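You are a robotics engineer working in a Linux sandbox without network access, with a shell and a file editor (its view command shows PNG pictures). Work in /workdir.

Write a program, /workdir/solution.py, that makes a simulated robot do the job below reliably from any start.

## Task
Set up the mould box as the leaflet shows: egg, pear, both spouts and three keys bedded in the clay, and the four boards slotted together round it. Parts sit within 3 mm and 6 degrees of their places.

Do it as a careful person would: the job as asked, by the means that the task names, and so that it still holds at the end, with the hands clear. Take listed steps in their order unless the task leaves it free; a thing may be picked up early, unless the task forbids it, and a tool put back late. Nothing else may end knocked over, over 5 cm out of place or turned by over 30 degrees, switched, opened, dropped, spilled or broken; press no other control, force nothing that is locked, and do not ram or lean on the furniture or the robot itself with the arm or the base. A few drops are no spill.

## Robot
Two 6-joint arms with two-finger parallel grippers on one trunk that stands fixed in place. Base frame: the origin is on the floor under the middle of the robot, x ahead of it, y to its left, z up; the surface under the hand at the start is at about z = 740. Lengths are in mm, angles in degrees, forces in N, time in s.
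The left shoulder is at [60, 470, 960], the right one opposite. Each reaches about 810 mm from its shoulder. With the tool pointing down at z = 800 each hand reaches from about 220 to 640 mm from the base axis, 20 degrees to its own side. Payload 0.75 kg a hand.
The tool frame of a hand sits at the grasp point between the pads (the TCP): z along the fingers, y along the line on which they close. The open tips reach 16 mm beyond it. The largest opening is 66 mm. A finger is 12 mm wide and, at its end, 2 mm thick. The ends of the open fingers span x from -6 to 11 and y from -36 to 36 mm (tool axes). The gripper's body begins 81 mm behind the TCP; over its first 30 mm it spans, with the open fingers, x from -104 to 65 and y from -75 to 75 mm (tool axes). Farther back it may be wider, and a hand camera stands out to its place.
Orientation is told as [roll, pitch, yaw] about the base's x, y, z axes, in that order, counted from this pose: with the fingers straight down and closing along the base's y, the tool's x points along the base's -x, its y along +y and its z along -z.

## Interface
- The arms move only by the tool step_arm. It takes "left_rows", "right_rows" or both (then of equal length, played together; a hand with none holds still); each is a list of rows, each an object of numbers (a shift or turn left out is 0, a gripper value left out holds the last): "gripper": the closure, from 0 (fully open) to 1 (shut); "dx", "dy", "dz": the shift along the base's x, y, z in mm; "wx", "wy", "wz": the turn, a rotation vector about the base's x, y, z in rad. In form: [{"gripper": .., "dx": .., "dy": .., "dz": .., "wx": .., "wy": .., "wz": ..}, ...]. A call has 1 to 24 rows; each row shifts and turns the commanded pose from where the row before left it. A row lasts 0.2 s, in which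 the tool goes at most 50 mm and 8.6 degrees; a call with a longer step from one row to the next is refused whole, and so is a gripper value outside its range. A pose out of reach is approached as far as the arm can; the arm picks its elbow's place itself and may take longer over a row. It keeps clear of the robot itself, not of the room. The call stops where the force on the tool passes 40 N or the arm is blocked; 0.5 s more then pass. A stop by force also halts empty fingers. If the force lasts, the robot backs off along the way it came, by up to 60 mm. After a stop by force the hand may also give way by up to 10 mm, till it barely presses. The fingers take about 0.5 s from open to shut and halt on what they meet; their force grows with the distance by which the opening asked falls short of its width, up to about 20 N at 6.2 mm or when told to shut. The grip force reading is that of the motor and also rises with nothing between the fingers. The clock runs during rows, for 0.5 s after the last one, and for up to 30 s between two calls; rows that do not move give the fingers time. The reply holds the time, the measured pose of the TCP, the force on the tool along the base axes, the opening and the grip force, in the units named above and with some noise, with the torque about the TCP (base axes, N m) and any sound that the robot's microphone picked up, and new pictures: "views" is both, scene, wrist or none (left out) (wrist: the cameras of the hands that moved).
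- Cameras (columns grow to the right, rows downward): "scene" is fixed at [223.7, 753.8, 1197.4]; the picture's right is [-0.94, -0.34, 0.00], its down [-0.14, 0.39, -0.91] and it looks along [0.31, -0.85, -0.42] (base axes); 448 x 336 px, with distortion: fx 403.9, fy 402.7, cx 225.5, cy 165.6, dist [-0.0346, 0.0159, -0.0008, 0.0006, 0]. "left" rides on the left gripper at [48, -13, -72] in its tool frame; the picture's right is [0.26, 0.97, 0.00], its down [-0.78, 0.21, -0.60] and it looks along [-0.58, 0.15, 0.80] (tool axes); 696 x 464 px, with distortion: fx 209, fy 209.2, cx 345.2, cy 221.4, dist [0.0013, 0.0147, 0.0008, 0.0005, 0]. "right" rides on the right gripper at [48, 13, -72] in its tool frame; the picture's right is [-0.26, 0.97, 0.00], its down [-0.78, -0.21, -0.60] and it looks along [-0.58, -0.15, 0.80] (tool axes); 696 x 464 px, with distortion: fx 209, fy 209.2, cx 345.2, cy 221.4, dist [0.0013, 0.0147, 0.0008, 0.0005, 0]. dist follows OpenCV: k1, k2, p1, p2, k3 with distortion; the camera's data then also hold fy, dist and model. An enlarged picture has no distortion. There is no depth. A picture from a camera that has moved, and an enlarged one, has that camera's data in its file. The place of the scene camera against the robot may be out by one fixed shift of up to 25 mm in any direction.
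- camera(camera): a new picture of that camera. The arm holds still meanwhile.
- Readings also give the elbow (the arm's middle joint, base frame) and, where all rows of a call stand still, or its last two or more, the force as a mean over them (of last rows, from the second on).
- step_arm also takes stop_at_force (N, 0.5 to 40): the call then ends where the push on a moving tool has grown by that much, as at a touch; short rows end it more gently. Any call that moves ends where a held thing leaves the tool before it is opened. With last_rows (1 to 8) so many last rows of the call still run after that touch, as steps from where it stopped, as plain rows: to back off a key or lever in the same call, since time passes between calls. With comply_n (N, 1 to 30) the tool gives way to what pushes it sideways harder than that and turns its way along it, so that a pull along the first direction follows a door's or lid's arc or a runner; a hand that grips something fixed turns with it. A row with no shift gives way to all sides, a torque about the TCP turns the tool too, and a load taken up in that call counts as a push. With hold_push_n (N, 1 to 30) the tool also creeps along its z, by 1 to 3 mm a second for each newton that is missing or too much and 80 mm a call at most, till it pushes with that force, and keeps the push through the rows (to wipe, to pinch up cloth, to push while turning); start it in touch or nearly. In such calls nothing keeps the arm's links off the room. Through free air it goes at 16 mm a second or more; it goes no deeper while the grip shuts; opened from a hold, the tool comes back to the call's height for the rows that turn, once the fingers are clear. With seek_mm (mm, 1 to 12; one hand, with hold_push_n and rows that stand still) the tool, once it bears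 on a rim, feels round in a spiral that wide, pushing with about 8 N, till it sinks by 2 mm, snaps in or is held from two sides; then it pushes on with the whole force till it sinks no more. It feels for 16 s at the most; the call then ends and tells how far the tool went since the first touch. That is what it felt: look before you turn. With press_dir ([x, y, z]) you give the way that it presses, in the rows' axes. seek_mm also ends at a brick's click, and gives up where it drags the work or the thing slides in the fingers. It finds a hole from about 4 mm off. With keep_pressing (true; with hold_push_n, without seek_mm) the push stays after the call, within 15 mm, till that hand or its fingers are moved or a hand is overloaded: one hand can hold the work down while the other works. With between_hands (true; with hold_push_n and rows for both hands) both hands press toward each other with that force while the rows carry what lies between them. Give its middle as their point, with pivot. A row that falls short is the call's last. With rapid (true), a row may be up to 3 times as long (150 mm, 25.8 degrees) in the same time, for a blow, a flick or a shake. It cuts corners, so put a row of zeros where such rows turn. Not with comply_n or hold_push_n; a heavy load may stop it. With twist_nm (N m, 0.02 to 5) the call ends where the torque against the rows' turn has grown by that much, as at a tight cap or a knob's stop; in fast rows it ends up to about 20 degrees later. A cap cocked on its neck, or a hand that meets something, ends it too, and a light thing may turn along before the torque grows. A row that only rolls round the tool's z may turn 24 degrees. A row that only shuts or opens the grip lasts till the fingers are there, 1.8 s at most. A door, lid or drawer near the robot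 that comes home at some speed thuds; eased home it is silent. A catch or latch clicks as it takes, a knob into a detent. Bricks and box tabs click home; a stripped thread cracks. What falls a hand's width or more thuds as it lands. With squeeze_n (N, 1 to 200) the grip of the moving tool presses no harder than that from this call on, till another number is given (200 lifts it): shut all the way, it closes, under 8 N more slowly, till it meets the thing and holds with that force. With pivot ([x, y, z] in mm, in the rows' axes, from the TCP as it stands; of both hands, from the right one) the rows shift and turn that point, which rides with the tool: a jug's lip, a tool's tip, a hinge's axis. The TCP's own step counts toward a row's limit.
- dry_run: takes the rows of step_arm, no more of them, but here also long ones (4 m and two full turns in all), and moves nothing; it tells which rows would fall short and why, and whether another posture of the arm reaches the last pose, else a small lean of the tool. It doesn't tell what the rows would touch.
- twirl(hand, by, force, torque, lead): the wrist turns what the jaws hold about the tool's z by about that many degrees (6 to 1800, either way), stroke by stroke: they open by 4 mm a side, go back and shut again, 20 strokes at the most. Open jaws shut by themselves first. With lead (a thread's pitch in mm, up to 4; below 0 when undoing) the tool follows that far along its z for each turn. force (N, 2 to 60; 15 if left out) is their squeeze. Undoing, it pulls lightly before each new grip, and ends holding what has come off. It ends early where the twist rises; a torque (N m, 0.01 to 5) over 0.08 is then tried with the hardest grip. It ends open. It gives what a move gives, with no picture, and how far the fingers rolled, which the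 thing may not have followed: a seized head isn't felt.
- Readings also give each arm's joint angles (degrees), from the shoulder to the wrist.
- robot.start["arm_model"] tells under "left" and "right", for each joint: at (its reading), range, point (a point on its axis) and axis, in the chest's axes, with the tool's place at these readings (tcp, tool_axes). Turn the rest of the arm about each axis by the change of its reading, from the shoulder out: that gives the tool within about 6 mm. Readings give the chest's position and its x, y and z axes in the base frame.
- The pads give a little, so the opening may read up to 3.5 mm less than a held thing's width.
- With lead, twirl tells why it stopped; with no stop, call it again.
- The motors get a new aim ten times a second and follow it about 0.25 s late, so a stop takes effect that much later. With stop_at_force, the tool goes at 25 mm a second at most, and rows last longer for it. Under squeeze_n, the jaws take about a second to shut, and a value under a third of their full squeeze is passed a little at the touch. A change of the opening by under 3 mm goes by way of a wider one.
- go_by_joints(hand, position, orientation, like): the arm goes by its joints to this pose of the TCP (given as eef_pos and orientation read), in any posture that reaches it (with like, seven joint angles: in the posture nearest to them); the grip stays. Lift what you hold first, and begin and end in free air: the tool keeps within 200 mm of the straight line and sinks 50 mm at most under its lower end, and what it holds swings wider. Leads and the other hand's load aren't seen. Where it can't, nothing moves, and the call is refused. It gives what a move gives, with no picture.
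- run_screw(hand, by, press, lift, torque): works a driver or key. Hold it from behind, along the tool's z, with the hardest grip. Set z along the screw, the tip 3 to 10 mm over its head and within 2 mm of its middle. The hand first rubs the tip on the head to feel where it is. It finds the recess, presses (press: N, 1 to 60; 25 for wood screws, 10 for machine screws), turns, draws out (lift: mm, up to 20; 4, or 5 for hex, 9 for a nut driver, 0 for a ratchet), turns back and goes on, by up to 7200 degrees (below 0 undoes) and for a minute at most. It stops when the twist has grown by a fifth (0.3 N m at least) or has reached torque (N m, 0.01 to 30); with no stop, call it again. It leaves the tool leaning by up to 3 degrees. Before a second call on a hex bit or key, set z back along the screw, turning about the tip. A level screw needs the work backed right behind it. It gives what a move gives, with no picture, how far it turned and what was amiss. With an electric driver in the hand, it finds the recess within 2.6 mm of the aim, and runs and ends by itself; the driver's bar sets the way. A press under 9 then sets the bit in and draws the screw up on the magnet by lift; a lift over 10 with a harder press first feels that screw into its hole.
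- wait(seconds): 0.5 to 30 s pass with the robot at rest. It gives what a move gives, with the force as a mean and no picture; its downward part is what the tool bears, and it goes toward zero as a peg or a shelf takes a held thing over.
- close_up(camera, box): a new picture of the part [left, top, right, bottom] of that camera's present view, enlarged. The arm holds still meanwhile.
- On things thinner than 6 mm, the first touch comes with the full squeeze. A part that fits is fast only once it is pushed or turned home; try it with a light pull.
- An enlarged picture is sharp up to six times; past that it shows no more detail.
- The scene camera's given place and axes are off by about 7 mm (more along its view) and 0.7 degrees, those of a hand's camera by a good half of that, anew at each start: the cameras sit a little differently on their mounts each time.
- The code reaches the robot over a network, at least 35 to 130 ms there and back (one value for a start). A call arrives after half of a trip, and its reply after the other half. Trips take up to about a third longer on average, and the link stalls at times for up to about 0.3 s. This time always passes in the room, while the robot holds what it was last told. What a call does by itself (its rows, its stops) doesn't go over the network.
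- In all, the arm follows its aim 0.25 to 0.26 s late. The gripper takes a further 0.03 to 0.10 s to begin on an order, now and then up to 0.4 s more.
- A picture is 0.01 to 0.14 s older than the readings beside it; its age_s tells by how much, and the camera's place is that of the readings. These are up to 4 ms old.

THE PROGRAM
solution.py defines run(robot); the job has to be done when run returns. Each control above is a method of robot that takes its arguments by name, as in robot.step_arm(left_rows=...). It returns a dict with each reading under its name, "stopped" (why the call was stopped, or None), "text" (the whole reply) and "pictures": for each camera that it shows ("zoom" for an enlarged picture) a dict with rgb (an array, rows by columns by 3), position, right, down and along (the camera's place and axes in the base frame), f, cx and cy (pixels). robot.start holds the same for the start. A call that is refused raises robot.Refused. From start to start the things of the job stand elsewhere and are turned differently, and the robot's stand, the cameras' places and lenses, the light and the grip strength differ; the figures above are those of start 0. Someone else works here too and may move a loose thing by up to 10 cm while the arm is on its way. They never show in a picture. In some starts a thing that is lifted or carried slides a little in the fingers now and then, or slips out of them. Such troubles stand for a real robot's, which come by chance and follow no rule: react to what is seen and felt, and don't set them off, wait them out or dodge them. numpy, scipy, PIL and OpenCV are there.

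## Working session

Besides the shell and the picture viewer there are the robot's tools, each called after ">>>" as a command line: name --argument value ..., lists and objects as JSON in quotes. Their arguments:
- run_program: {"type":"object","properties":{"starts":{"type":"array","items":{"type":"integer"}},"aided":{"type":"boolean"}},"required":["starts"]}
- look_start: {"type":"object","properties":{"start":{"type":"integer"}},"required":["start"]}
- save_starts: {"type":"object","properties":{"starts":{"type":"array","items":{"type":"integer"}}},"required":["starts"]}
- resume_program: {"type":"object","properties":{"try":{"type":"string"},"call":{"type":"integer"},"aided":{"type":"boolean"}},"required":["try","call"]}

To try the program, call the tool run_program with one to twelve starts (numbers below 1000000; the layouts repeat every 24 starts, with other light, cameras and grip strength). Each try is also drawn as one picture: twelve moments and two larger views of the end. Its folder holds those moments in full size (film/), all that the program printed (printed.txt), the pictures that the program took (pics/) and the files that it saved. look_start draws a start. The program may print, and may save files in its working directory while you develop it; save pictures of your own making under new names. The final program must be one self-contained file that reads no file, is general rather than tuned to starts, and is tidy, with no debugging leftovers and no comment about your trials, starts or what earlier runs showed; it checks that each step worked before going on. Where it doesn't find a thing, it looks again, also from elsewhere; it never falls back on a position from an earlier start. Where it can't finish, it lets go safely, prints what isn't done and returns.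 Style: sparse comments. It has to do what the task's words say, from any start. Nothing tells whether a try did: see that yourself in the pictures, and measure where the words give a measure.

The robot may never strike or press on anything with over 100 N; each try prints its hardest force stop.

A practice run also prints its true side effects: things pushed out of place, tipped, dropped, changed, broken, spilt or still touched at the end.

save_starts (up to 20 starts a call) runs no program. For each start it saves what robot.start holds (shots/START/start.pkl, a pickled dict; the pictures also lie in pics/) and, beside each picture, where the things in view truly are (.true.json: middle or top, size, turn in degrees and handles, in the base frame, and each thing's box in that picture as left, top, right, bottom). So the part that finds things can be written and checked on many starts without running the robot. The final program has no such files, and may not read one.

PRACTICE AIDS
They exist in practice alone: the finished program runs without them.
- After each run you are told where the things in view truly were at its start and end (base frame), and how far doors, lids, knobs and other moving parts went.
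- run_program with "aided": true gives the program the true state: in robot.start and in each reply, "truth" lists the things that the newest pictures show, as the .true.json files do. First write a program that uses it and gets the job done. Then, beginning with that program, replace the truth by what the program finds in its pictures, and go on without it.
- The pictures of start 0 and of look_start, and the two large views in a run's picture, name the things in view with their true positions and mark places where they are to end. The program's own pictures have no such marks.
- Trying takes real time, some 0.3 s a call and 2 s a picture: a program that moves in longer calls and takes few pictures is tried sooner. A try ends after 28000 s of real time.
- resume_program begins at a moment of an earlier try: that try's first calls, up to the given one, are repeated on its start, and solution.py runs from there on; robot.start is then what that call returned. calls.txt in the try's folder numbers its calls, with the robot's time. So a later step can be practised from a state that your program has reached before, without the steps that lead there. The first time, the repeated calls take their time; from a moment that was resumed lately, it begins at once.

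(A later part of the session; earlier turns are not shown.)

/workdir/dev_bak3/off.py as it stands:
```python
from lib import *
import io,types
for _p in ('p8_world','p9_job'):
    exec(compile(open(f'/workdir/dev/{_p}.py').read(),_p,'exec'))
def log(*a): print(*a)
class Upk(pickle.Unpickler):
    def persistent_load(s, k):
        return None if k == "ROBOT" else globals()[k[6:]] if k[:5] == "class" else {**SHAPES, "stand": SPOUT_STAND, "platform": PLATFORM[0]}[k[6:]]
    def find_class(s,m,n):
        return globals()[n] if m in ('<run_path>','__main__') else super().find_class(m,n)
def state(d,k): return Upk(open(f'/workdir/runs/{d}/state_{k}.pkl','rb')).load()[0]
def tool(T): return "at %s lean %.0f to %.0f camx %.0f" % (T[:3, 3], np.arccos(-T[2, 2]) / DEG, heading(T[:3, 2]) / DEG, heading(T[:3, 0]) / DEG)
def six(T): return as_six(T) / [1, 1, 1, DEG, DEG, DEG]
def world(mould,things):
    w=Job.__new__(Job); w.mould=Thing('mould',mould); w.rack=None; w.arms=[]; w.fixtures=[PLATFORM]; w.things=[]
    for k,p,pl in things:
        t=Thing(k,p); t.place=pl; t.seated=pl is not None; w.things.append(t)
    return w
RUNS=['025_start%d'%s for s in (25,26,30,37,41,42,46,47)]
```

```bash
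cd /workdir; cat dev/p4_things.py dev/p5_plan.py
```

```text
# ------------------------------------------------------- the things of the job

SLATE_TOP, BATTEN_TOP, CLAY_TOP = 18.0, 34.0, 46.0
CLAY_X, CLAY_Y = 68.0, 58.0
KEY_HOLES = ((0, 44), (54, -44), (-54, -44))
EGG_BED = ((30, 8), (24.3, 16.2), (18, 19.9), (10, 21), (2.5, 20.3), (-5, 18.9), (-12.5, 15.9), (-19, 10.9), (-24, 5))
PEAR_BED = ((30, 8), (25.3, 17.6), (18.5, 21.7), (10, 21.9), (2, 19.2), (-5.5, 15.2), (-13.5, 11.8), (-21.5, 10.4), (-28, 5.6))


def rectangle(x0, x1, y0, y1):
    return [(x0, y0), (x1, y0), (x1, y1), (x0, y1)]


def block(shape, x, y, z, material, spacing=4.0):
    shape.prism(rectangle(*x, *y), (X, Y, Z), *z, material, spacing)
    shape.piece(corners(x, y, z))


def mould_shape():
    """Origin on the table; the spouts' grooves open toward +y."""
    shape = Faceted()
    block(shape, (-110, 110), (-100, 100), (0, SLATE_TOP), "slate", 7)
    for y in ((68.5, 80.5), (-80.5, -68.5)):
        block(shape, (-50, 50), y, (SLATE_TOP, BATTEN_TOP), "wood")
    plan = [(-CLAY_X, -CLAY_Y), (CLAY_X, -CLAY_Y)] + [(x, CLAY_Y) for x in (CLAY_X, 44, 16, -16, -44, -CLAY_X)]
    shape.prism(plan, (X, Y, Z), SLATE_TOP, CLAY_TOP, "clay", skip=lambda p: p[2] > 40 and abs(abs(p[0]) - 30) < 1)
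    shape.piece(corners((-CLAY_X, CLAY_X), (-CLAY_Y, CLAY_Y), (SLATE_TOP, CLAY_TOP)))
    for x, bed in ((-30, EGG_BED), (30, PEAR_BED)):
        side = [(CLAY_Y, 14), *bed]
        shape.hollow([(x - r, y) for y, r in side] + [(x + r, y) for y, r in side[::-1]], CLAY_TOP, "clay")
    for x, y in KEY_HOLES:
        shape.hollow([(x + 6.1 * np.cos(t), y + 6.1 * np.sin(t)) for t in np.linspace(0, 2 * np.pi, 15)], CLAY_TOP, "clay")
    return shape


MOULD = mould_shape()

# Small parts turn about z, which runs to the blunt end, the spout's wide end or the key's dome.
PARTS = {
    "egg": Turned([(-26, 0), (-26, 4), (-22, 10), (-15.5, 15), (-8, 17.9), (-0.5, 19.5), (7, 20), (14.8, 18.9),
                   (21.2, 15.2), (26.1, 7), (26.1, 0)], "white"),
    "pear": Turned([(-28, 0), (-27.9, 4.7), (-22.5, 9.3), (-14.5, 10.8), (-9, 12.4), (-5, 14.9), (1, 18.3), (9, 21),
                    (17.4, 20.7), (21.1, 19), (24.2, 16.5), (28.1, 7), (28.1, 0)], "green", cuts=(-14.5, -9, -5)),
    "spout": Turned([(-13.6, 0), (-13.6, 7.15), (13.6, 13.15), (13.6, 0)], "yellow"),
    "key": Turned([(-13.1, 0), (-13.1, 4.5), (-11.8, 5.7), (-3.11, 5.7), (-3.1, 9.6), (4, 9.5), (8, 8.2), (11.2, 5.2), (13, 1.8), (13.1, 0)],
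                  "red", cuts=(-3.11,)),
}
THICK, HIGH = 9.0, 80.0
LONG_AT, SHORT_AT, SLOT, TAB = 63.25, 73.25, 5.5, 15.25


def board_shape(slot, up, material):
    """Origin in the middle, x along it and z up. Beyond each slot is a tab."""
    shape, half = Faceted(), slot + SLOT + TAB
    notch = [(SLOT + 1.5, 40), (SLOT, 37), (SLOT, -0.5), (-SLOT, -0.5), (-SLOT, 37), (-SLOT - 1.5, 40)]
    plan = [(-half, -40), (half, -40), (half, 40), *[(s * slot + x, z) for s in (1, -1) for x, z in notch], (-half, 40)]
    shape.prism([(up * x, up * z) for x, z in plan], (X, Z, Y), -THICK / 2, THICK / 2, material)
    for x, z in (((-half, half), (-40, -0.5)), ((SLOT - slot, slot - SLOT), (-0.5, 40)),
                 ((slot + SLOT, half), (-0.5, 40)), ((-half, -slot - SLOT), (-0.5, 40))):
        shape.piece(corners(x, (-THICK / 2, THICK / 2), up * np.array(z)))
    shape.stress, shape.half, shape.up = 1.7 * X, half, up
    return shape


def solid(*boxes):
    shape = Faceted()
    for box in boxes:
        shape.piece(corners(*box))
    return shape


def rack_shape():
    shape = solid(((-40, 40), (-90, 90), (0, 8)), ((-40, 40), (-84.3, 84.3), (8, 28)))
    ribs = [pose[1, 3] + side * 10.3 for _, pose in RACKED[::-1] for side in (1, -1)]
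    comb = [(y + dy, z) for y in ribs for dy, z in ((5, 8), (5, 28), (-5, 28), (-5, 8))]
    shape.prism([(-90, 0), (90, 0), (90, 8), *comb, (-90, 8)], (Y, Z, X), -40, 40, "wood")
    shape.rows = [row for row in shape.rows if abs(row[0]) > 39.9 or abs(row[1]) > 84]
    return shape


def prop_shape(half_x, half_y, height, ribs=()):
    shape = solid(*[((x - half, x + half), (y - 2, y + 2), (height, 28.5)) for x, half, rows in ribs for y in rows])
    block(shape, (-half_x, half_x), (-half_y, half_y), (0, height), "wood", 6)
    return shape


SPOUT_STANDS = ((-25, 13, 34.0), (85, 13, 34.0))
MODEL_REST = prop_shape(115, 40, 6, [(-85, 22, (20.5, 2, -18)), (30, 22, (17, -13))] + [(x, 14, (21, 3.5)) for x, _, _ in SPOUT_STANDS])
KEY_BLOCK = prop_shape(75, 20, 16)
BOARDS = {"long": board_shape(SHORT_AT, 1, "white"), "short": board_shape(LONG_AT, -1, "wood")}
RACKED = [(kind, frame((0, y, 48))) for kind, y in (("long", -69), ("short", -23), ("long", 23), ("short", 69))]
RACK = rack_shape()
SHAPES = {"mould": MOULD, "rack": RACK, **PARTS, **BOARDS}
PLATFORM = (solid(((-400, 175), (-700, 700), (0, 890))), np.eye(4))

LYING, ACROSS = rot(-X * np.pi / 2), rot(Z * np.pi / 2)
# The leaflet's order, in the mould's frame.
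PLACES = [("egg", frame((-30, 3, CLAY_TOP), LYING)), ("pear", frame((30, 1, CLAY_TOP), LYING)),
          *[("spout", frame((x, 44, CLAY_TOP), LYING)) for x in (-30, 30)],
          *[("key", frame((x, y, CLAY_TOP + 4))) for x, y in KEY_HOLES],
          *[("long", frame((0, y, SLATE_TOP + HIGH / 2))) for y in (LONG_AT, -LONG_AT)],
          *[("short", frame((x, 0, SLATE_TOP + HIGH / 2), ACROSS)) for x in (SHORT_AT, -SHORT_AT)]]
# How a small part rests on a flat top: the height of its middle, and its axis' rise.
RESTS = {"egg": [(19, 17 * DEG)], "pear": [(17, 20 * DEG)], "key": [(13, 90 * DEG), (9.5, 0)],
         "spout": [(9.8, 12 * DEG), (13.6, 90 * DEG), (13.6, -90 * DEG)]}
SPOUT_HIGH = SPOUT_STANDS[0][2]


def resting(point, toward, rise):
    return frame(point, rot(Z * toward) @ rot(Y * (np.pi / 2 - rise)))


class Thing:
    def __init__(self, kind, pose, slot=None):
        self.kind, self.pose, self.slot = kind, pose, slot
        self.place, self.seated, self.proven, self.doubted, self.pressed = None, None, False, False, False

    @property
    def shape(self):
        return SHAPES[self.kind]

    @property
    def body(self):
        return self.shape, self.pose


# ----------------------------------------------------------------- the gripper

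OPEN, TIP, PAD_X = 66.0, 16.0, 2.8
# A finger's sections: z, x from and to, and its inner and outer y beyond half the opening.
FINGER = np.array([(TIP, -2.3, 7.9, 0, 1.5), (-14.6, -13.2, 13.7, 3, 15.5), (-40, -29, 28, 3, 28), (-68, -29, 28, 3, 28)])
HOUSING = (((-25, 25), (-75, 75), (-92, -68)), ((-116, -60), (-30, 30), (-130, -88)),
           ((40, 65), (-34, 34), (-84, -62)), ((-45, 45), (-45, 45), (-200, -92)))
LENS = np.array([48.0, 0, -72])


def finger_section(z, gap, side):
    x0, x1, inner, outer = (np.interp(-z, -FINGER[:, 0], column) for column in FINGER.T[1:])
    return corners((x0, x1), side * (0.51 * gap + np.array([inner, outer])), [z])


@functools.cache
def fingers(gap):
    """The fingers as a camera sees them; only their ends' edges are known well."""
    shape = Faceted()
    for side in (-1, 1):
        sections = [finger_section(z, gap, side) for z in FINGER[:, 0]]
        shape.convex(np.concatenate(sections[:2]), "black", 1.9)
        shape.piece(np.concatenate(sections[1:]))
    shape.rows = [row for row in shape.rows if row[2] > FINGER[1, 0] + 0.1]
    return shape


def with_margin(points, margin):
    return np.c_[points, np.broadcast_to(margin, len(points))]


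@functools.cache
def finger_points(gap):
    sections = [finger_section(z, gap, side) for z in (16, 11, 5, -2, -10, -20, -30, -42) for side in (-1, 1)]
    points = np.concatenate([np.r_[s, (s[:2] + s[2:]) / 2] for s in sections])
    return with_margin(points, 0.06 * (TIP - points[:, 2]))


def housing_points():
    points = []
    for box in HOUSING:
        grid = corners(*(np.linspace(a, b, int(np.ceil((b - a) / 24)) + 1) for a, b in box))
        points.append(grid[(np.isclose(grid, [a for a, _ in box]) | np.isclose(grid, [b for _, b in box])).sum(1) >= 2])
    return with_margin(np.concatenate(points), 8.0)


HOUSING_POINTS = housing_points()
FOREARM_SHAPE = solid(((-40, 40), (-40, 40), (-30, FOREARM + 30)))
HOUSING_SHAPE = solid(*HOUSING)


# ------------------------------------------------------------------- planning

LONGEST = 598.0
# Where a thing is pinched: the place on its axis, its width there, and how far the tips reach past it.
PINCH = {"egg": (5.0, 40, 5.0), "pear": (12.0, 42, 5.0), "spout": (1.0, 22, 1.5), "key": (0.5, 19, 2.5),
         "long": (40.0, THICK, 20.0), "short": (40.0, THICK, 20.0)}
# How far a thing goes straight down into its place.
STROKE = {"egg": 20, "pear": 20, "spout": 15, "key": 20, "long": 45, "short": 85}
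# The hand turned half round, with the pads where they were.
FLIP = frame(2 * PAD_X * X, rot(Z * np.pi))


def beyond(value, start, scale):
    return (np.maximum(value - start, 0) / scale)**2


def lifted(frames, height):
    frames = np.array(frames)
    frames[..., 2, 3] += height
    return frames


def strain(hand, frames):
    """How awkward these tool frames are for the arm; infinite where it can't take them."""
    q, span = inverse(hand, frames)
    room = np.minimum(q - JOINT_LOW, JOINT_HIGH - q).min(-1)
    cost = (beyond(span, 550, 25) + beyond(-q[..., 4], -35 * DEG, 12 * DEG) + beyond(q[..., 4], 100 * DEG, 8 * DEG)
            + beyond(abs(q[..., 3]), 60 * DEG, 30 * DEG) + beyond(-room, -12 * DEG, 7 * DEG))
    return np.where((span < LONGEST) & (room > 0) & (q[..., 4] > 15 * DEG) & (abs(q[..., 3]) < 115 * DEG), cost, np.inf)


def clearance(frames, points, bodies, floor=TABLE):
    """For each frame, the least room between its points (with their margins) and the bodies."""
    room = np.zeros(len(frames))
    for i in range(0, len(frames), 200):
        part = frames[i:i + 200]
        placed = points[:, :3] @ part[:, :3, :3].transpose(0, 2, 1) + part[:, None, :3, 3]
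        found = placed[..., 2] - floor
        for shape, pose in bodies:
            box = apply(pose, shape.tips)
            near = ((placed > box.min(0) - 35) & (placed < box.max(0) + 35)).all(-1)
            if near.any():
                found[near] = np.minimum(found[near], shape.distance(apply(inv(pose), placed[near])))
        room[i:i + 200] = (found - points[:, 3]).min(1)
    return room


def pinch(point, depth, pitch):
    """The tool at a point of a thing, closing along its y and tipped by pitch from its -z."""
    return frame(point, rot(Y * pitch) @ hand_axes(0)) @ frame((-PAD_X, 0, depth - TIP))


def board_grasps(board):
    """By the upper edge; a fallen board also by its lower edge or an end, or by a tab if it lies flat."""
    leans = np.arange(-56, 57, 7)
    edges = ([((x, 0, 20), pitch, beyond(abs(x), 0, 22)) for x in range(-48, 49, 12) for pitch in leans]
             + [((x, 0, -20), 180 + pitch, 12) for x in (-30, 0, 30) for pitch in leans[::2]]
             + [((board.half - 20, 0, -18 * board.up), 90 + pitch, 12) for pitch in leans[::2]])
    tab = frame((board.half - TAB / 2, 0, 22 * board.up), ACROSS)
    return ([(pinch(point, 0, pitch * DEG), cost) for point, pitch, cost in edges]
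            + [(tab @ pinch(0 * Z, 2, side * pitch * DEG), 12) for side in (-1, 1) for pitch in (30, 40, 46, 50, 54, 58, 62, 90, 120)])


@functools.cache
def grasps(kind):
    """The ways to hold a thing, as tool frames in its own, and what speaks against each."""
    if kind in BOARDS:
        ways = board_grasps(BOARDS[kind])
    else:
        z, _, depth = PINCH[kind]
        ways = [(pinch(z * Z, depth, pitch * DEG), 0) for pitch in (range(0, 151, 5) if kind == "key" else range(20, 161, 7))]
    frames = np.array([T @ flip for T, _ in ways for flip in (np.eye(4), FLIP)])
    costs = np.repeat([cost for _, cost in ways], 2)
    free = clearance(frames, HOUSING_POINTS, [(SHAPES[kind], np.eye(4))], -999) > 0
    return frames[free], costs[free]


def by_tab(kind, grasp):
    return (kind in BOARDS) & (abs(grasp[..., 0, 1]) > 0.7)


def hooks(side):
    """Tool frames in the mould's with one open finger behind a batten or in a bed, the opening, and their costs."""
    tip, gap, rolls = ((0, 65.3 * side[1], 22), 46, (14, 17, 20)) if side[1] else ((43 * side[0], 10, 32), 32, (0, 7, 14))
    ways = list(itertools.product(rolls, range(-48, 49, 8), (np.eye(4), FLIP)))
    frames = np.array([frame(tip, np.c_[np.cross(side, Z), side, Z] @ rot(-X * roll * DEG)) @ pinch(gap / 2 * Y, 0, pitch * DEG) @ flip
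                       for roll, pitch, flip in ways])
    room = clearance(frames, finger_points(gap), [(MOULD, np.eye(4))], 0) if side[1] else np.full(len(ways), 9.0)
    return frames, gap, beyond(-room, -2, 1.2) + [beyond(roll, 0, 20) for roll, _, _ in ways]


@functools.cache
def turns(kind, step=8):
    """The turns that leave a thing as it was."""
    return np.array([frame(R=rot(Z * a * DEG)) for a in range(0, 360, 180 if kind in BOARDS else step)])


def nearest_turn(kind, pose, like):
    options = pose @ turns(kind, 1)
    return options[(options[:, :3, :3] * like[:3, :3]).sum((1, 2)).argmax()]


def offset(thing, place):
    """A thing's shift from its place, and its turn."""
    pose = nearest_turn(thing.kind, thing.pose, place)
    return pose[:3, 3] - place[:3, 3], norm(rotvec(pose[:3, :3] @ place[:3, :3].T))


def backed(T, distance):
    return T @ frame(-distance * Z)


def rate(hand, kind, frames, bodies, placing):
    """The cost of taking or leaving a thing with the tool at these frames, and how much higher the fingers must stay."""
    shape, frames = frames.shape[:-2], frames.reshape(-1, 4, 4)
    lean = np.arccos(np.clip(-frames[:, 2, 2], -1, 1))
    sight = np.arcsin(frames[:, 2, :3] @ unit(LENS - [PAD_X, 0, 10]))
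    cost = beyond(lean, 0, 35 * DEG) + beyond(lean, 42 * DEG, 8 * DEG) + beyond(-sight, -50 * DEG, 18 * DEG if placing else 35 * DEG)
    cost[lean > 62 * DEG] = np.inf
    live = np.isfinite(cost)
    stroke = STROKE[kind] if placing else 30
    cost[live] += np.maximum(strain(hand, frames[live]), strain(hand, lifted(frames[live], stroke)))
    live, width = np.isfinite(cost), PINCH[kind][1]
    room = clearance(frames[live], HOUSING_POINTS, bodies)
    cost[live] += np.where(room > -3, beyond(-room, -8, 6), np.inf)
    live, raised = np.flatnonzero(np.isfinite(cost)), np.zeros(len(cost))
    points = np.r_[finger_points(width), finger_points(width + (6 if placing else 14))]
    best = np.full(len(live), np.inf)
    for height in range(0, 1 if kind in BOARDS else (9 if placing else 5) if kind == "key" else 15 if placing else 7, 2):
        shortfall = (height / (2 if not placing else 4 if kind == "key" else 6))**2
        still = np.flatnonzero(best > shortfall)
        room = clearance(lifted(frames[live[still]], height), points, bodies)
        here = shortfall + np.where(room > -1, beyond(-room, -2, 1.5) if placing else beyond(-room, -5, 2.5), np.inf)
        raised[live[still[here < best[still]]]] = np.clip(height - room, 0, height)[here < best[still]]
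        best[still] = np.minimum(best[still], here)
    cost[live] += best
    return cost.reshape(shape), raised.reshape(shape)


def rate_grasps(hand, kind, pose, bodies, placing):
    """For each grasp of a thing at this pose, its least cost and the tool's frame for that."""
    frames = pose @ turns(kind)[None] @ grasps(kind)[0][:, None]
    cost, raised = rate(hand, kind, frames, bodies, placing)
    return cost.min(1) + grasps(kind)[1] / 2, lifted(frames, raised)[np.arange(len(frames)), cost.argmin(1)]
```

```bash
cd /workdir; cat dev/p6_arm.py dev/p7_find.py
```

```text
# --------------------------------------------------------------------- an arm

# How far each soft joint trails its command, and how far it gives to each newton metre.
STICK = np.array([0.25, 0.75, 0.42, 0.1, 0.1, 0.28]) * DEG
GIVE = np.array([0, 0.12, 0.2, 0.3, 0.45, 0]) * DEG


def droop(hand, q):
    T, axes, points = forward(hand, q)
    weights = ((1, 7.8, 0.3 * points[1] + 0.7 * points[2]), (2, 7.4, (points[2] + points[4]) / 2), (4, 9.8, apply(T, -110 * Z)))
    return GIVE * sum((np.arange(6) <= last) * (np.cross(axes, points - at) @ Z) * weight / 1000 for last, weight, at in weights)


def camera_frame(data):
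    u, _, v = np.linalg.svd(np.c_[data["right"], data["down"], data["along"]])
    return frame(data["position"], u @ v)


def stride(A, B, shift, turn):
    return max(norm(B[:3, 3] - A[:3, 3]) / shift, norm(rotvec(A[:3, :3].T @ B[:3, :3])) / turn)


def enlarge(robot, camera, pose, point, radius):
    """An enlarged picture of a ball of this radius."""
    data = robot.start["pictures"][camera]
    size, p = np.array(data["rgb"].shape[1::-1]), apply(inv(pose), point)
    half = np.clip(data["f"] * radius * norm(p) / max(p[2], 1)**2, size[1] / 12, size[1] / 2) * size / size[1]
    middle = np.clip(p[:2] / max(p[2], 1) * data["f"] + [data["cx"], data["cy"]], half, size - half)
    return robot.close_up(camera=camera, box=np.round(np.r_[middle - half, middle + half]).astype(int).tolist())["pictures"]["zoom"]


class View(Picture):
    """A picture from a hand's camera, placed by that arm's calibration."""

    def __init__(self, arm, data):
        super().__init__(data, None, arm.cast)
        self.arm, self.gap, self.q = arm, round(arm.gap), arm.q
        self.refresh()

    def refresh(self):
        self.tool = self.arm.frame_at(self.q)
        self.pose, self.blockers = self.tool @ self.arm.mount, [(fingers(self.gap), self.tool)]


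class Arm:
    """Joint values are as the motors read them; frames are where the tool truly is."""

    def __init__(self, robot, hand):
        self.robot, self.hand, self.other = robot, hand, None
        self.offsets, self.extra, self.trim, self.way = np.zeros(6), np.eye(4), np.zeros(6), np.zeros(6)
        self.held, self.grasp, self.taken, self.closure, self.samples, self.watching = None, None, None, 0.0, 0, False
        self.read(robot.start)
        self.lose_track()
        data = robot.start["pictures"][hand]
        self.mount = inv(forward(hand, self.q)[0]) @ camera_frame(data)
        self.cast = colour_cast(data["rgb"])

    def read(self, reply):
        R = Rotation.from_euler("xyz", reply[self.hand + "_orientation"], degrees=True).as_matrix() @ hand_axes(0)
        self.q = inverse(self.hand, frame(reply[self.hand + "_eef_pos"], R))[0]
        self.gap, self.angles = reply[self.hand + "_finger_gap"], reply[self.hand + "_joint angles"]
        self.force = np.array(reply[self.hand + "_ft_force"]); self.moment = np.array(reply[self.hand + "_moment"]); self.detail = 0
        if self.held:
            self.held.pose = self.pose @ inv(self.grasp)

    def lose_track(self):
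        self.goal, self.unsure = self.q, True
        self.aim = self.command(self.q)

    def frame_at(self, q):
        return forward(self.hand, q + self.offsets)[0] @ self.extra

    def joints(self, T):
        q, span = inverse(self.hand, T @ inv(self.extra))
        if span > LONGEST + 5 or (q < JOINT_LOW - 4 * DEG).any() or (q > JOINT_HIGH + 4 * DEG).any():
            raise Trouble(f"a pose is out of the {self.hand} arm's reach")
        return q - self.offsets

    @property
    def pose(self):
        return self.frame_at(self.q)

    @property
    def target(self):
        return self.frame_at(self.goal)

    @property
    def joint_points(self):
        """Elbow, wrist and grasp point."""
        return np.r_[forward(self.hand, self.q + self.offsets)[2][[2, 4]], [self.pose[:3, 3]]]

    @property
    def limbs(self):
        elbow, wrist, _ = self.joint_points
        return [(FOREARM_SHAPE, frame(elbow, turn_onto(Z, wrist - elbow))), (HOUSING_SHAPE, self.pose), (fingers(round(self.gap)), self.pose)]

    def command(self, q):
        return forward(self.hand, q - droop(self.hand, q) + self.way * STICK + self.trim)[0]

    def send(self, rows, **options):
        for i in range(0, len(rows), 24):
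            reply = self.robot.step_arm(**{self.hand + "_rows": rows[i:i + 24]}, **options)
            self.read(reply)
            self.other.read(reply)
            if reply["stopped"]:
                self.lose_track()
                raise Trouble(f"the {self.hand} arm stopped: {reply['stopped']}")

    def follow(self, path, hold=1, gap=None):
        """One row for each set of joints, with the joints' lag made up for."""
        rows = []
        for q in path:
            self.way = np.clip(self.way + (q - self.goal) / (0.1 * STICK), -1, 1)
            aim = self.command(q)
            count = int(stride(self.aim, aim, 48, 8.3 * DEG)) + 1
            step = np.r_[aim[:3, 3] - self.aim[:3, 3], rotvec(aim[:3, :3] @ self.aim[:3, :3].T)] / count
            rows += [dict(zip(("dx", "dy", "dz", "wx", "wy", "wz"), step.tolist())) for _ in range(count)]
            self.goal, self.aim = q, aim
        if gap is not None:
            rows[0]["gripper"] = self.closure = float(np.clip(1 - gap / OPEN, 0, 1))
        self.send(rows + [{"dx": 0.0}] * hold)

    def grip(self, gap, steps=1):
        closure = float(np.clip(1 - gap / OPEN, 0, 1))
        self.send([{"gripper": c} for c in np.linspace(self.closure, closure, steps + 1)[1:].tolist()])
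        self.closure = closure

    def straight(self, *frames, step=8.0):
        path, start = [], self.target
        for end in frames:
            count = int(stride(start, end, step, step / 300)) + 1
            path += [self.joints(blend(start, end, (i + 1) / count)) for i in range(count)]
            start = end
        return path

    def move(self, *frames, step=8.0, **options):
        self.follow(self.straight(*frames, step=step), **options)

    def arrive(self, T, onward, tolerance=1.0, tries=3):
        """Come to T with each joint already going the way that leads on by `onward`; repeat till it is met."""
        goal = self.joints(T)
        ahead = goal - self.joints(shifted(T, -unit(onward)))
        way = np.where(abs(ahead) > 0.004 * STICK, np.sign(ahead), np.where(self.way < 0, -1, 1))
        start = goal - way * np.maximum(abs(ahead) * 8, 0.6 * STICK + 0.15 * DEG)
        for _ in range(tries):
            self.follow([(self.goal + start) / 2, start, start, *np.linspace(start, goal, 5)[1:]])
            miss = self.pose[:3, 3] - T[:3, 3]
            along = miss @ unit(onward)
            if norm(miss) > 11:
                raise Trouble(f"something is in the {self.hand} hand's way")
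            if norm(miss - along * unit(onward)) < tolerance and abs(along) < 2 * tolerance \
                    and stride(self.pose, T, np.inf, 0.8 * DEG) < tolerance:
                return True
            self.learn()
        return False

    def learn(self, most=2 * DEG):
        """Each move ends a little off at random, so the misses are averaged."""
        self.samples += 1
        self.trim = np.clip(self.trim + max(1.4 / (self.samples + 1), 0.35) * (self.goal - self.q), -most, most)

    def slide(self, T, dip=0):
        """Go to T against a load, making up for what the arm gives; a pull lifts the hand by about `dip`."""
        start, self.unsure = self.target, True
        self.trim = self.trim + self.joints(lifted(start, -dip)) - self.goal
        count = int(stride(start, T, 12, 1)) + 1
        for i in [*range(1, count + 1), count]:
            self.move(blend(start, T, i / count), step=3)
            if norm(self.pose[:3, 3] - self.target[:3, 3]) > 42:
                raise Trouble("something is in the way")
            self.learn(4.5 * DEG)

    def raised(self, q, height):
        T = lifted(self.frame_at(q), height)
        wrist = apply(T, -HAND * Z) - SHOULDER[self.hand]
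        found = inverse(self.hand, shifted(T, -unit(wrist) * max(norm(wrist) - LONGEST + 6, 0)) @ inv(self.extra))[0] - self.offsets
        if found[4] > 12 * DEG and abs(found - q)[[3, 5]].max() < 35 * DEG and abs(found[5]) < JOINT_HIGH[5] + 3 * DEG:
            return found
        return q - height / 500 * np.eye(6)[1]

    def travel(self, T, bodies, gap=None):
        """Go to T by the lowest way that keeps the hand and its load off the bodies."""
        goal = self.joints(T)
        points = np.r_[HOUSING_POINTS, finger_points(round(max(self.gap, gap or 0)))]
        if self.held:
            shape = self.held.shape
            load = shape.edges[::6, :3] if self.held.kind in BOARDS else shape.tips[::3]
            points = np.r_[points, with_margin(apply(inv(self.grasp), load), 0)]
        best = None
        for up, down in sorted(itertools.product((0, 35, 70, 110, 160), repeat=2), key=sum):
            stops = [self.goal, self.raised(self.goal, up), self.raised(goal, down), goal]
            path = np.concatenate([np.linspace(a, b, count, endpoint=False) for a, b, count in zip(stops, stops[1:], (5, 30, 5))] + [[goal]])
            frames = np.array([self.frame_at(q) for q in path])
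            length = np.r_[0, np.cumsum([stride(a, b, 1, 0.25 * DEG) + 1e-6 for a, b in zip(frames, frames[1:])])]
            room = clearance(frames, points, bodies)
            wanted = np.minimum(25, np.minimum(room[0] - 2 + 0.15 * length, room[-1] - 2 + 0.15 * (length[-1] - length)))
            if best is None or (room - wanted).min() > best[0]:
                best = (room - wanted).min(), path, length
            if best[0] >= 0:
                break
        if best[0] < -12:
            raise Trouble(f"no clear way for the {self.hand} hand")
        _, path, length = best
        count = int(length[-1] / 27) + 3
        t = np.arange(1, count + 1) / count
        marks = length[-1] * (t - 0.07 * np.sin(2 * np.pi * t))
        self.trim, self.samples, self.watching = np.zeros(6), 0, False
        self.follow(np.array([np.interp(marks, length, column) for column in path.T]).T, gap=gap)
        if room[-1] > 15 and (self.unsure or stride(self.pose, self.target, 8, 1.6 * DEG) > 1):
            self.synchronise()
        self.learn()

    def synchronise(self):
        """Rows only tell changes; this makes the commanded pose known again."""
        euler = Rotation.from_matrix(self.aim[:3, :3] @ hand_axes(0)).as_euler("xyz", degrees=True)
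        try:
            self.read(self.robot.go_by_joints(hand=self.hand, position=self.aim[:3, 3].tolist(),
                                              orientation=euler.tolist(), like=list(self.angles)))
            self.unsure = False
        except self.robot.Refused:
            pass

    def look(self):
        return View(self, self.robot.camera(camera=self.hand)["pictures"][self.hand])

    def look_at(self, point, radius):
        return View(self, enlarge(self.robot, self.hand, self.pose @ self.mount, point, radius))


# -------------------------------------------------------------- finding things

CELL = 4.0
GRID = np.stack(np.meshgrid(np.arange(170, 830, CELL), np.arange(-640, 640, CELL), indexing="ij"), -1)
# Seen from above: material, level, and patches (x from, to, y from, to, weight).
MOULD_PATTERN = [("clay", CLAY_TOP, [(-CLAY_X, CLAY_X, -CLAY_Y, CLAY_Y, 2.0), (-100, 100, -90, 90, -1.6)]),
                 ("slate", SLATE_TOP, [(-110, 110, -100, 100, 0.8), (-75, 75, -70, 70, -0.4)])]
BLOCK_PATTERN = [("wood", 16, [(-75, 75, -20, 20, 2.2), (-90, 90, -35, 35, -2.0)])]


def rack_pattern(slots):
    boards = [(material, 80, [(-80, 80, pose[1, 3] - 9, pose[1, 3] + 9, 2 / (len(slots) + 1) * (1 if kind == own else -0.8))
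                              for kind, pose in (RACKED[slot] for slot in slots)])
              for material, own in (("white", "long"), ("wood", "short")) if slots]
    return boards + [("wood", 20, [(-40, 40, -88, 88, 0.7), (-60, 60, -115, 115, -0.6)])]


def from_above(view, material, height):
    """How much each cell at this height looks like the material, and whether the view shows it."""
    points = np.dstack([GRID, np.full(GRID.shape[:2], TABLE + height)])
    pixels = view.project(points)
    shown = view.inside(pixels) & (norm(points - view.eye) < 2.6 * (view.eye[2] - TABLE))
    shown[shown] = ~hidden(view.eye, points[shown], view.blockers, 1.5)
    return view.likeness(pixels, material) * shown, shown


def covered(bodies, margin):
    """The cells under or beside these bodies."""
    points = np.dstack([GRID, np.full(GRID.shape[:2], TABLE + 10)])
    return np.any([shape.distance(apply(inv(pose), points)) < margin for shape, pose in bodies], 0)


def match_pattern(views, pattern, count):
    """The flat poses at which the pattern matches best."""
    maps = []
    for material, height, _ in pattern:
        found, shown = np.sum([from_above(view, material, height) for view in views], 0)
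        maps.append(np.float32(found / (shown + 0.2)))
    around = np.stack(np.meshgrid(*[np.arange(-38, 39) * CELL] * 2, indexing="ij"), -1)
    matches = []
    for yaw in np.arange(0, 360, 6) * DEG:
        x, y = np.moveaxis(around @ rot(Z * yaw)[:2, :2], -1, 0)
        score = 0
        for found, (_, _, patches) in zip(maps, pattern):
            masks = [((x > a) & (x < b) & (y > c) & (y < d), weight) for a, b, c, d, weight in patches]
            score += cv2.filter2D(found, -1, np.float32(sum(mask * weight / mask.sum() for mask, weight in masks)),
                                  borderType=cv2.BORDER_CONSTANT)
        matches.append((score.max(), yaw, GRID[np.unravel_index(score.argmax(), score.shape)]))
    chosen = []
    for score, yaw, at in sorted(matches, key=lambda match: -match[0]):
        if score > 0.15 and all(abs(wrap(yaw - other)) > 20 * DEG or norm(at - place) > 40 for other, place in chosen):
            chosen.append((yaw, at))
    return [flat(*at, yaw) for yaw, at in chosen[:count]]


def best_fit(views, shape, guesses, sigma, reach, blockers=(), lift=0.0, enough=2.0):
    best = None
    for guess in guesses:
        fit = Fit(views, shape, guess, sigma, reach, blockers, guess @ frame(lift * Z))
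        if best is None or fit.support > best.support:
            best = fit
        if best.support > enough:
            break
    return best


def around(pose, distance):
    return [pose @ frame(distance * step) for step in (0 * X, Y, -Y, X, -X)]


def bumps(view, mask, radius):
    """The mask with its large patches, such as the leaflet, cut down to what juts out over the table."""
    _, labels, stats, _ = cv2.connectedComponentsWithStats(mask)
    core = cv2.distanceTransform(np.uint8(likeness(view.tones, "table") < 0.5), cv2.DIST_L2, 5) > 1.6 * radius
    bulk = cv2.distanceTransform(np.uint8(~core), cv2.DIST_L2, 5) < 1.7 * radius
    return mask * ~(bulk & (stats[labels, cv2.CC_STAT_AREA] > 6 * radius**2))


def blobs(view, kind):
    """Patches that have a small part's colour and could have its size, each with how likely it is one."""
    shape = PARTS[kind]
    mask = np.uint8(likeness(view.tones, MATERIALS[shape.material]) > 0.45)
    girth = shape.profile[:, 1].max()
    radius = view.focal[0] * girth / (view.eye[2] - TABLE)
    if radius > 20:
        mask = cv2.morphologyEx(cv2.morphologyEx(mask, cv2.MORPH_CLOSE, np.ones((3, 3))), cv2.MORPH_OPEN, np.ones((5, 5)))
    if kind == "egg":
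        mask = bumps(view, mask, radius)
    _, _, stats, middles = cv2.connectedComponentsWithStats(mask)
    ring = np.array([rot(Z * a)[0] for a in np.arange(16) * np.pi / 8]) * (shape.size + 16)
    found = []
    for (*_, width, height, area), middle in zip(stats[1:], middles[1:]):
        point = view.on_level(middle, TABLE + 20)
        p = apply(inv(view.pose), point)
        share = area / (np.pi * (view.focal[0] * girth / p[2])**2 * norm(p) / p[2])
        if (0.2 < share < 2.6 and area > max(12, 0.35 * width * height) and (abs(point[:2] - [465, 0]) < [285, 600]).all()
                and norm(p) < 2.4 * (view.eye[2] - TABLE)):
            outside = view.project(point + ring)
            ground = np.maximum(view.likeness(outside, "table"), view.likeness(outside, "wood")).mean()
            found.append(((0.1 + ground) * np.exp(-np.log(share)**2 / 2), middle))
    return sorted(found, key=lambda blob: -blob[0])


def fit_resting(view, kind, pixel, level, blockers):
    """A small part's pose from where its middle shows, if it rests on this level or, for a spout, on its stand."""
    fits = []
    for height, rise in RESTS[kind] + [(SPOUT_HIGH, 0)] * (kind == "spout" and level == TABLE):
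        point, upright = view.on_level(pixel, level + height), abs(rise) > 1
        sigma = [7, 7, 1, 0.01, 0.01, 1e-3] if upright else [7, 7, 1, 1e-3, 0.03, 0.25]
        for toward in [0] if upright else np.arange(10) * np.pi / 5:
            fits.append(Fit([view], PARTS[kind], resting(point, toward, rise), sigma, 8, blockers, frame(point, rot(Z * toward))))
    return max(fits, key=lambda fit: fit.support * min(fit.seen / (3 * PARTS[kind].size), 1))


def evidence(view, shape, bodies, bare):
    """How much each third pixel speaks for a thing of this shape's colour that wasn't there before."""
    material = MATERIALS[shape.material]
    like = likeness(view.tones[::3, ::3], material)
    pixels = np.stack(np.meshgrid(*[np.arange(0, size, 3) for size in view.size]), -1)

    def behind(bodies, grow):
        return hidden(view.eye, view.on_level(pixels, TABLE).reshape(-1, 3), bodies, grow).reshape(like.shape)

    def over(cells, height):
        at = (view.on_level(pixels, TABLE + height)[..., :2] - GRID[0, 0]).clip(-1e4, 1e4) / CELL
        return cv2.remap(cells, np.float32(at[..., ::-1]), None, cv2.INTER_NEAREST) > 0

    known, brightness = behind(bodies, 2), view.tones[::3, ::3, 2]
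    slate = behind([body for body in bodies if body[0] is MOULD], 5) & (like > 0.5)
    if material == "white" and slate.any():
        like[slate] *= np.clip((brightness[slate] / np.percentile(brightness[slate], 45) - 1.12) / 0.2, 0, 1)
    cells = np.uint8(bare | covered([body for body in bodies if body[0].material is not None], 14))
    if material != "wood":
        cells = cv2.morphologyEx(cells, cv2.MORPH_CLOSE, np.ones((35, 35)), borderValue=0)
    cells = cv2.erode(cells, np.ones((5, 5)))
    found = np.where(known, np.maximum(2 * like - 1, -0.3), 2 * like - 1)
    found = np.where(over(cells, 0) & over(cells, 16) & over(cells, 32), found, np.minimum(found, 0))
    found[behind(view.blockers, 2) | behind([body for body in bodies if body[0].material == shape.material or body[0] is PLATFORM[0]], 4)] = 0
    return np.float32(found), pixels


def swarm(views, kind, bodies, bare, count):
    """Likely poses of a thing that lies anyhow: guesses are shaken till they cover its colour in all views."""
    shape, rng = SHAPES[kind], np.random.default_rng(len(views))
    tips = np.array(shape.tips)
    inner = rng.uniform(tips.min(0), tips.max(0), (400, 3))
    inner, maps = inner[shape.distance(inner) < 0][:70], [evidence(view, shape, bodies, bare) for view in views]

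    def merit(R, p):
        total = 0
        for view, (found, _) in zip(views, maps):
            pixels = np.float32(view.project(inner @ R.transpose(0, 2, 1) + p[:, None]).clip(-99, 9999) / 3)
            area = abs((unit(p - view.eye) * R[:, :, 1]).sum(1)) + 0.15 if kind in BOARDS else 1
            mean = cv2.remap(found, pixels, None, cv2.INTER_LINEAR, borderValue=-0.1).mean(1)
            total = total + area * np.maximum(mean, 0.25 * mean)
        return total

    def settled(R, p):
        low = -(R[:, 2] @ tips.T).min(1)
        return R, np.c_[p[:, :2], np.clip(p[:, 2], TABLE + low, TABLE + low + 100)]

    seeds = np.concatenate([view.on_level(pixels[found > 0.3], TABLE + 110 * rng.random((found > 0.3).sum())**2)
                            for view, (found, pixels) in zip(views, maps)])
    if not len(seeds):
        return []
    R = Rotation.random(6000, random_state=rng).as_matrix()
    R, p = settled(R, rng.choice(seeds, len(R)) - np.einsum("nij,nj->ni", R, rng.choice(inner, len(R))) * 0.7)
    keep = np.argsort(-merit(R, p))[:120]
    for shake in np.geomspace(0.4, 0.02, 28):
        noise = shake * rng.normal(size=(2, len(keep), 9, 3)) * (np.arange(9) > 0)[:, None]
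        R, p = settled(Rotation.from_rotvec(noise[0].reshape(-1, 3)).as_matrix() @ np.repeat(R[keep], 9, 0),
                       np.repeat(p[keep], 9, 0) + 0.5 * shape.size * noise[1].reshape(-1, 3))
        scores = merit(R, p)
        keep = scores.reshape(-1, 9).argmax(1) + 9 * np.arange(len(keep))
    poses = []
    for i in sorted(keep[scores[keep] > 0.08 * len(views)], key=lambda i: -scores[i]):
        pose = frame(p[i], R[i])
        if len(poses) < count and all(stride(nearest_turn(kind, pose, other), other, 0.3 * shape.size, 25 * DEG) > 1 for other in poses):
            poses.append(pose)
    return poses


def fit_fallen(views, kind, bodies, bare):
    """The best fit of a thing that lies anyhow. The views don't quite agree, so each is asked for its support alone."""
    shape, blockers = SHAPES[kind], [(body, lifted(pose, -1.5)) for body, pose in bodies]
    guesses = [pose @ frame(R=rot(X * turn)) for pose in swarm(views, kind, bodies, bare, 6) for turn in (0, np.pi)]
    sigma = [8, 8, 8, 0.12, 0.08, 0.08] if kind in BOARDS else [4, 4, 4, 0.35, 0.35, 1e-3]
    fits = [Fit(views, shape, guess, sigma, 16 if kind in BOARDS else 8, blockers) for guess in guesses]
    fits = [fit for fit in fits if fit.seen > 2.5 * len(views) * shape.size
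            and all(norm(fit.pose[:3, 3] - pose[:3, 3]) > 12 for body, pose in bodies if body is shape)]
    for fit in fits:
        alone = [Fit([view], shape, fit.pose, [2, 2, 2, 0.01, 0.01, 0.01], 5, blockers) for view in views]
        fit.support = np.average([each.support for each in alone], weights=[each.seen + 1 for each in alone])
    return max(fits, key=lambda fit: fit.support, default=None)


@functools.cache
def attitudes():
    return np.array([hand_axes(yaw * DEG, lean * DEG, toward * DEG) for yaw in range(-180, 180, 15)
                     for lean in (0, 15, 28, 40) for toward in (range(-90, 91, 30) if lean else [0])])


def viewpoints(arm, point, distance, bodies, slant=0.15):
    """Tool frames from which the hand's camera has the point in clear view, with their costs."""
    sight = unit([-slant, -np.sign(arm.mount[1, 3]) * 0.12 * np.hypot(slant, 1), 1])
    frames = np.tile(np.eye(4), (len(attitudes()), 1, 1))
    frames[:, :3, :3], frames[:, :3, 3] = attitudes(), point - attitudes() @ (arm.mount[:3, 3] + distance * sight)
    cost = strain(arm.hand, frames) + beyond(np.arccos(-attitudes()[:, 2] @ sight), slant - 0.15, 35 * DEG)
    live = np.isfinite(cost) & (frames[:, 0, 3] < 690)
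    frames, cost = frames[live], cost[live]
    clear = clearance(frames, np.r_[HOUSING_POINTS, finger_points(OPEN)], bodies) > 30
    return frames[clear], cost[clear]
```

```bash
cd /workdir; ./L 031_start45 "draw|hook|TROUBLE|plan|deliv" 0 9999 200 | head -70
```

```text
 59 111 draw mould 0 0.00 0 46.39
 59 111 draw mould 38 0.00 4 13.22
 59 111 draw mould 38 -20.00 6 13.22
 59 111 draw mould 38 20.00 6 13.22
 59 111 draw mould 80 0.00 13 13.22
 59 111 draw mould 80 -20.00 11 13.22
 59 111 draw mould 80 20.00 15 13.22
 59 111 draw mould 120 0.00 16 13.22
 59 111 draw mould 120 -20.00 48 13.22
 59 111 draw mould 120 20.00 22 13.22
 59 111 hook right [1. 0. 0.] 0.37 at [447.8 -13.2 786.1] lean 17 to 71 camx -84 [ 60.8 11.7 46.1 120.5 122.6 -24.5]
 75 140 === plan 0 egg right cost 5.16 1 at [ 566.6 -390. 772.9] lean 21 to -79 camx -89
 84 156 delivery station 0 of 1 raised 9.37 at [521. -20.1 791.8] lean 36 to 91 camx 96
103 189 === plan 1 pear right cost 2.71 1 at [ 308.8 -505.7 773.9] lean 6 to 158 camx 22
112 208 delivery station 0 of 1 raised 9.01 at [461.7 -27.4 794.1] lean 14 to 85 camx 95
150 258 === plan 2 spout right cost 3.39 1 at [ 438.7 -292.1 788.3] lean 8 to -154 camx 175
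159 275 delivery station 0 of 1 raised 6.98 at [519.9 -51.6 798.5] lean 15 to 30 camx 96
178 297 === plan 3 spout right cost 1.83 1 at [ 428.5 -403.6 788.4] lean 4 to 113 camx 176
186 313 delivery station 0 of 1 raised 5.82 at [462. -54. 797.8] lean 6 to 8 camx 94
219 352 === plan 4 key right cost 0.65 1 at [ 520.7 -139.2 765.8] lean 15 to 99 camx 100
228 367 delivery station 0 of 1 raised 1.71 at [490.9 -53.6 800.4] lean 15 to 64 camx 63
249 393 === plan 5 key left cost 0.19 1 at [303.5 68.5 766.4] lean 5 to -156 camx -156
258 416 delivery station 0 of 1 raised 2.54 at [432.6 38.8 800.5] lean 7 to -99 camx -66
284 449 === plan 6 key right cost 4.71 1 at [ 609.3 -223.5 762.3] lean 40 to -28 camx -28
296 477 delivery station 0 of 1 raised 0.00 at [535.4 32.4 800.4] lean 40 to 59 camx 60
331 527 draw rack 0 0.00 0 0.13
331 527 draw rack 38 0.00 4 0.13
331 527 draw rack 38 -20.00 6 0.13
331 527 draw rack 38 20.00 6 0.13
331 527 draw rack 80 0.00 9 0.13
331 527 draw rack 80 -20.00 11 0.13
331 527 draw rack 80 20.00 11 0.13
331 527 draw rack 120 0.00 12 0.13
331 527 draw rack 120 -20.00 14 0.13
331 527 draw rack 120 20.00 14 0.13
331 527 === plan 7 long left cost 5.56 27 at [427.6 281.2 824. ] lean 0 to 0 camx 62
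340 556 delivery station 10 of 27 raised 0.00 at [329.7 -3.8 811.4] lean 0 to -106 camx 90
349 574 === plan 7 long right cost 0.56 1 at [331.1 -7.7 814.8] lean 14 to 90 camx 90
359 597 delivery station 0 of 1 raised 0.00 at [489.2 -67.9 831.1] lean 14 to 5 camx 4
380 634 === plan 8 long left cost 0.72 1 at [517. 244.8 821.9] lean 21 to -118 camx -118
391 662 delivery station 0 of 1 raised 0.00 at [477.2 59.3 830.9] lean 21 to 5 camx 3
413 702 === plan 9 short left cost 0.73 1 at [471.6 272.4 821.9] lean 21 to -118 camx -118
423 725 delivery station 0 of 1 raised 0.00 at [416.6 -1.7 829.9] lean 22 to -84 camx -87
453 780 TROUBLE no hand can reach the short's place
453 780 TROUBLE no hand can reach the short's place
453 780 TROUBLE no hand can reach the short's place
453 780 TROUBLE no hand can reach the short's place
453 780 TROUBLE no hand can reach the short's place
453 780 TROUBLE no hand can reach the short's place
453 780 TROUBLE no hand can reach the short's place
453 780 TROUBLE no hand can reach the short's place
```

```bash
cd /workdir; ./L 031_start45 "." 59 75 220 | grep -v "draw mould"; cat dev/off.py; ls runs/031_start45 | head -80
```

```text
 59 111 prop True 1.00 368.17 [ 549.5 -237.9 740.4 -0. -0. -90.3]
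 59 111 checkpoint a
 59 111 hook right [1. 0. 0.] 0.37 at [447.8 -13.2 786.1] lean 17 to 71 camx -84 [ 60.8 11.7 46.1 120.5 122.6 -24.5]
 62 121 mould right 0.87 1535.23 [ 0.1 -0.3 1.7 -0.2 0.3 -0. ]
 64 125 arrive True [-0.1 0.4 0.8] way [ 1. 1. -1. 1. -1. 1.] trim [0.13, -0.1, -0.04, 0.09, 0.12, -0.08]
 65 127 slide right at [447.3 -12.2 788. ] lean 18 to 70 camx -83 to [405.4 -15.3 788. ] gap 32.10
 70 134 slid ([9.1, 0.2, -1.7], [7.6, 6.5, 1. ]) ([14. , -1.6, 2.9], [12.8, 10.2, 0. ]) ([15.7, -4.2, 4.6], [13.3, 7.6, 1. ]) ([18.3, -6. , 5.6], [14.7, 5.7, 2.2]) ([16.5, -6.4, 6. ], [15.9, 6. , 2.5]) gap 34.40
 75 140 mould right 0.89 1719.92 [-8.4 -1.2 1.4 -0.2 0.4 -0.5]
 75 140 checkpoint 0
 75 140 === plan 0 egg right cost 5.16 1 at [ 566.6 -390. 772.9] lean 21 to -79 camx -89
from lib import *
import io,types
def hunted(*a): pass
for _p in ('p8_world','p9_job'):
    exec(compile(open(f'/workdir/dev/{_p}.py').read(),_p,'exec'))
def log(*a): print(*a)
def overlay(*a): pass
class Upk(pickle.Unpickler):
    def persistent_load(s, k):
        return None if k == "ROBOT" else globals()[k[6:]] if k[:5] == "class" else {**SHAPES, "rest": MODEL_REST, "block": KEY_BLOCK, "stand": solid(((0,1),(0,1),(0,1))), "platform": PLATFORM[0]}[k[6:]]
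    def find_class(s,m,n):
        return globals()[n] if m in ('<run_path>','__main__') else super().find_class(m,n)
def state(d,k):
    j=Upk(open(f'/workdir/runs/{d}/state_{k}.pkl','rb')).load()[0]
    j.arms[0].other,j.arms[1].other=j.arms[::-1]; j.eyes=getattr(j,'eyes',[]); return j
def tool(T): return "at %s lean %.0f to %.0f camx %.0f" % (T[:3, 3], np.arccos(-T[2, 2]) / DEG, heading(T[:3, 2]) / DEG, heading(T[:3, 0]) / DEG)
def six(T): return as_six(T) / [1, 1, 1, DEG, DEG, DEG]
def world(mould,things):
    w=Job.__new__(Job); w.mould=Thing('mould',mould); w.rack=None; w.arms=[]; w.fixtures=[PLATFORM]; w.things=[]
    for k,p,pl in things:
        t=Thing(k,p); t.place=pl; t.seated=pl is not None; w.things.append(t)
    return w
RUNS=['025_start%d'%s for s in (25,26,30,37,41,42,46,47)]
calls.txt
film
film.png
kept.pkl
lenses.pkl
log.txt
moves.pkl
o012_mould.jpg
o015_mould.jpg
o017_mould.jpg
o019_mould.jpg
o021_mould.jpg
o025_mould.jpg
o027_mould.jpg
o029_mould.jpg
o031_mould.jpg
o033_mould.jpg
o041_rack.jpg
o042_egg.jpg
o044_pear.jpg
o046_spout.jpg
o048_spout.jpg
o050_key.jpg
o053_key.jpg
o055_key.jpg
o057_prop0.jpg
o059_prop1.jpg
o062_mould.jpg
o075_mould.jpg
o078_egg.jpg
o084_held0.jpg
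o087_mould.jpg
o089_held0.jpg
o089_held1.jpg
o089_mould.jpg
o101_mould.jpg
o102_mould.jpg
o103_set0_0.jpg
o103_set1_0.jpg
o105_pear.jpg
o112_held0.jpg
o115_mould.jpg
o117_held0.jpg
o117_held1.jpg
o117_mould.jpg
o129_mould.jpg
o130_mould.jpg
o131_set0_1.jpg
o131_set1_1.jpg
o133_mould.jpg
o134_mould.jpg
o135_set0_1.jpg
o135_set1_1.jpg
o148_mould.jpg
o149_mould.jpg
o150_set0_1.jpg
o150_set1_1.jpg
o153_spout.jpg
o159_held0.jpg
o161_mould.jpg
o163_held0.jpg
o163_held1.jpg
o163_mould.jpg
o168_mould.jpg
o170_held0.jpg
o170_held1.jpg
o170_mould.jpg
o176_mould.jpg
o177_mould.jpg
o178_set0_2.jpg
o178_set1_2.jpg
o180_spout.jpg
o186_held0.jpg
o188_mould.jpg
o190_held0.jpg
o190_held1.jpg
o190_mould.jpg
o194_mould.jpg
o196_held0.jpg
o196_held1.jpg
```

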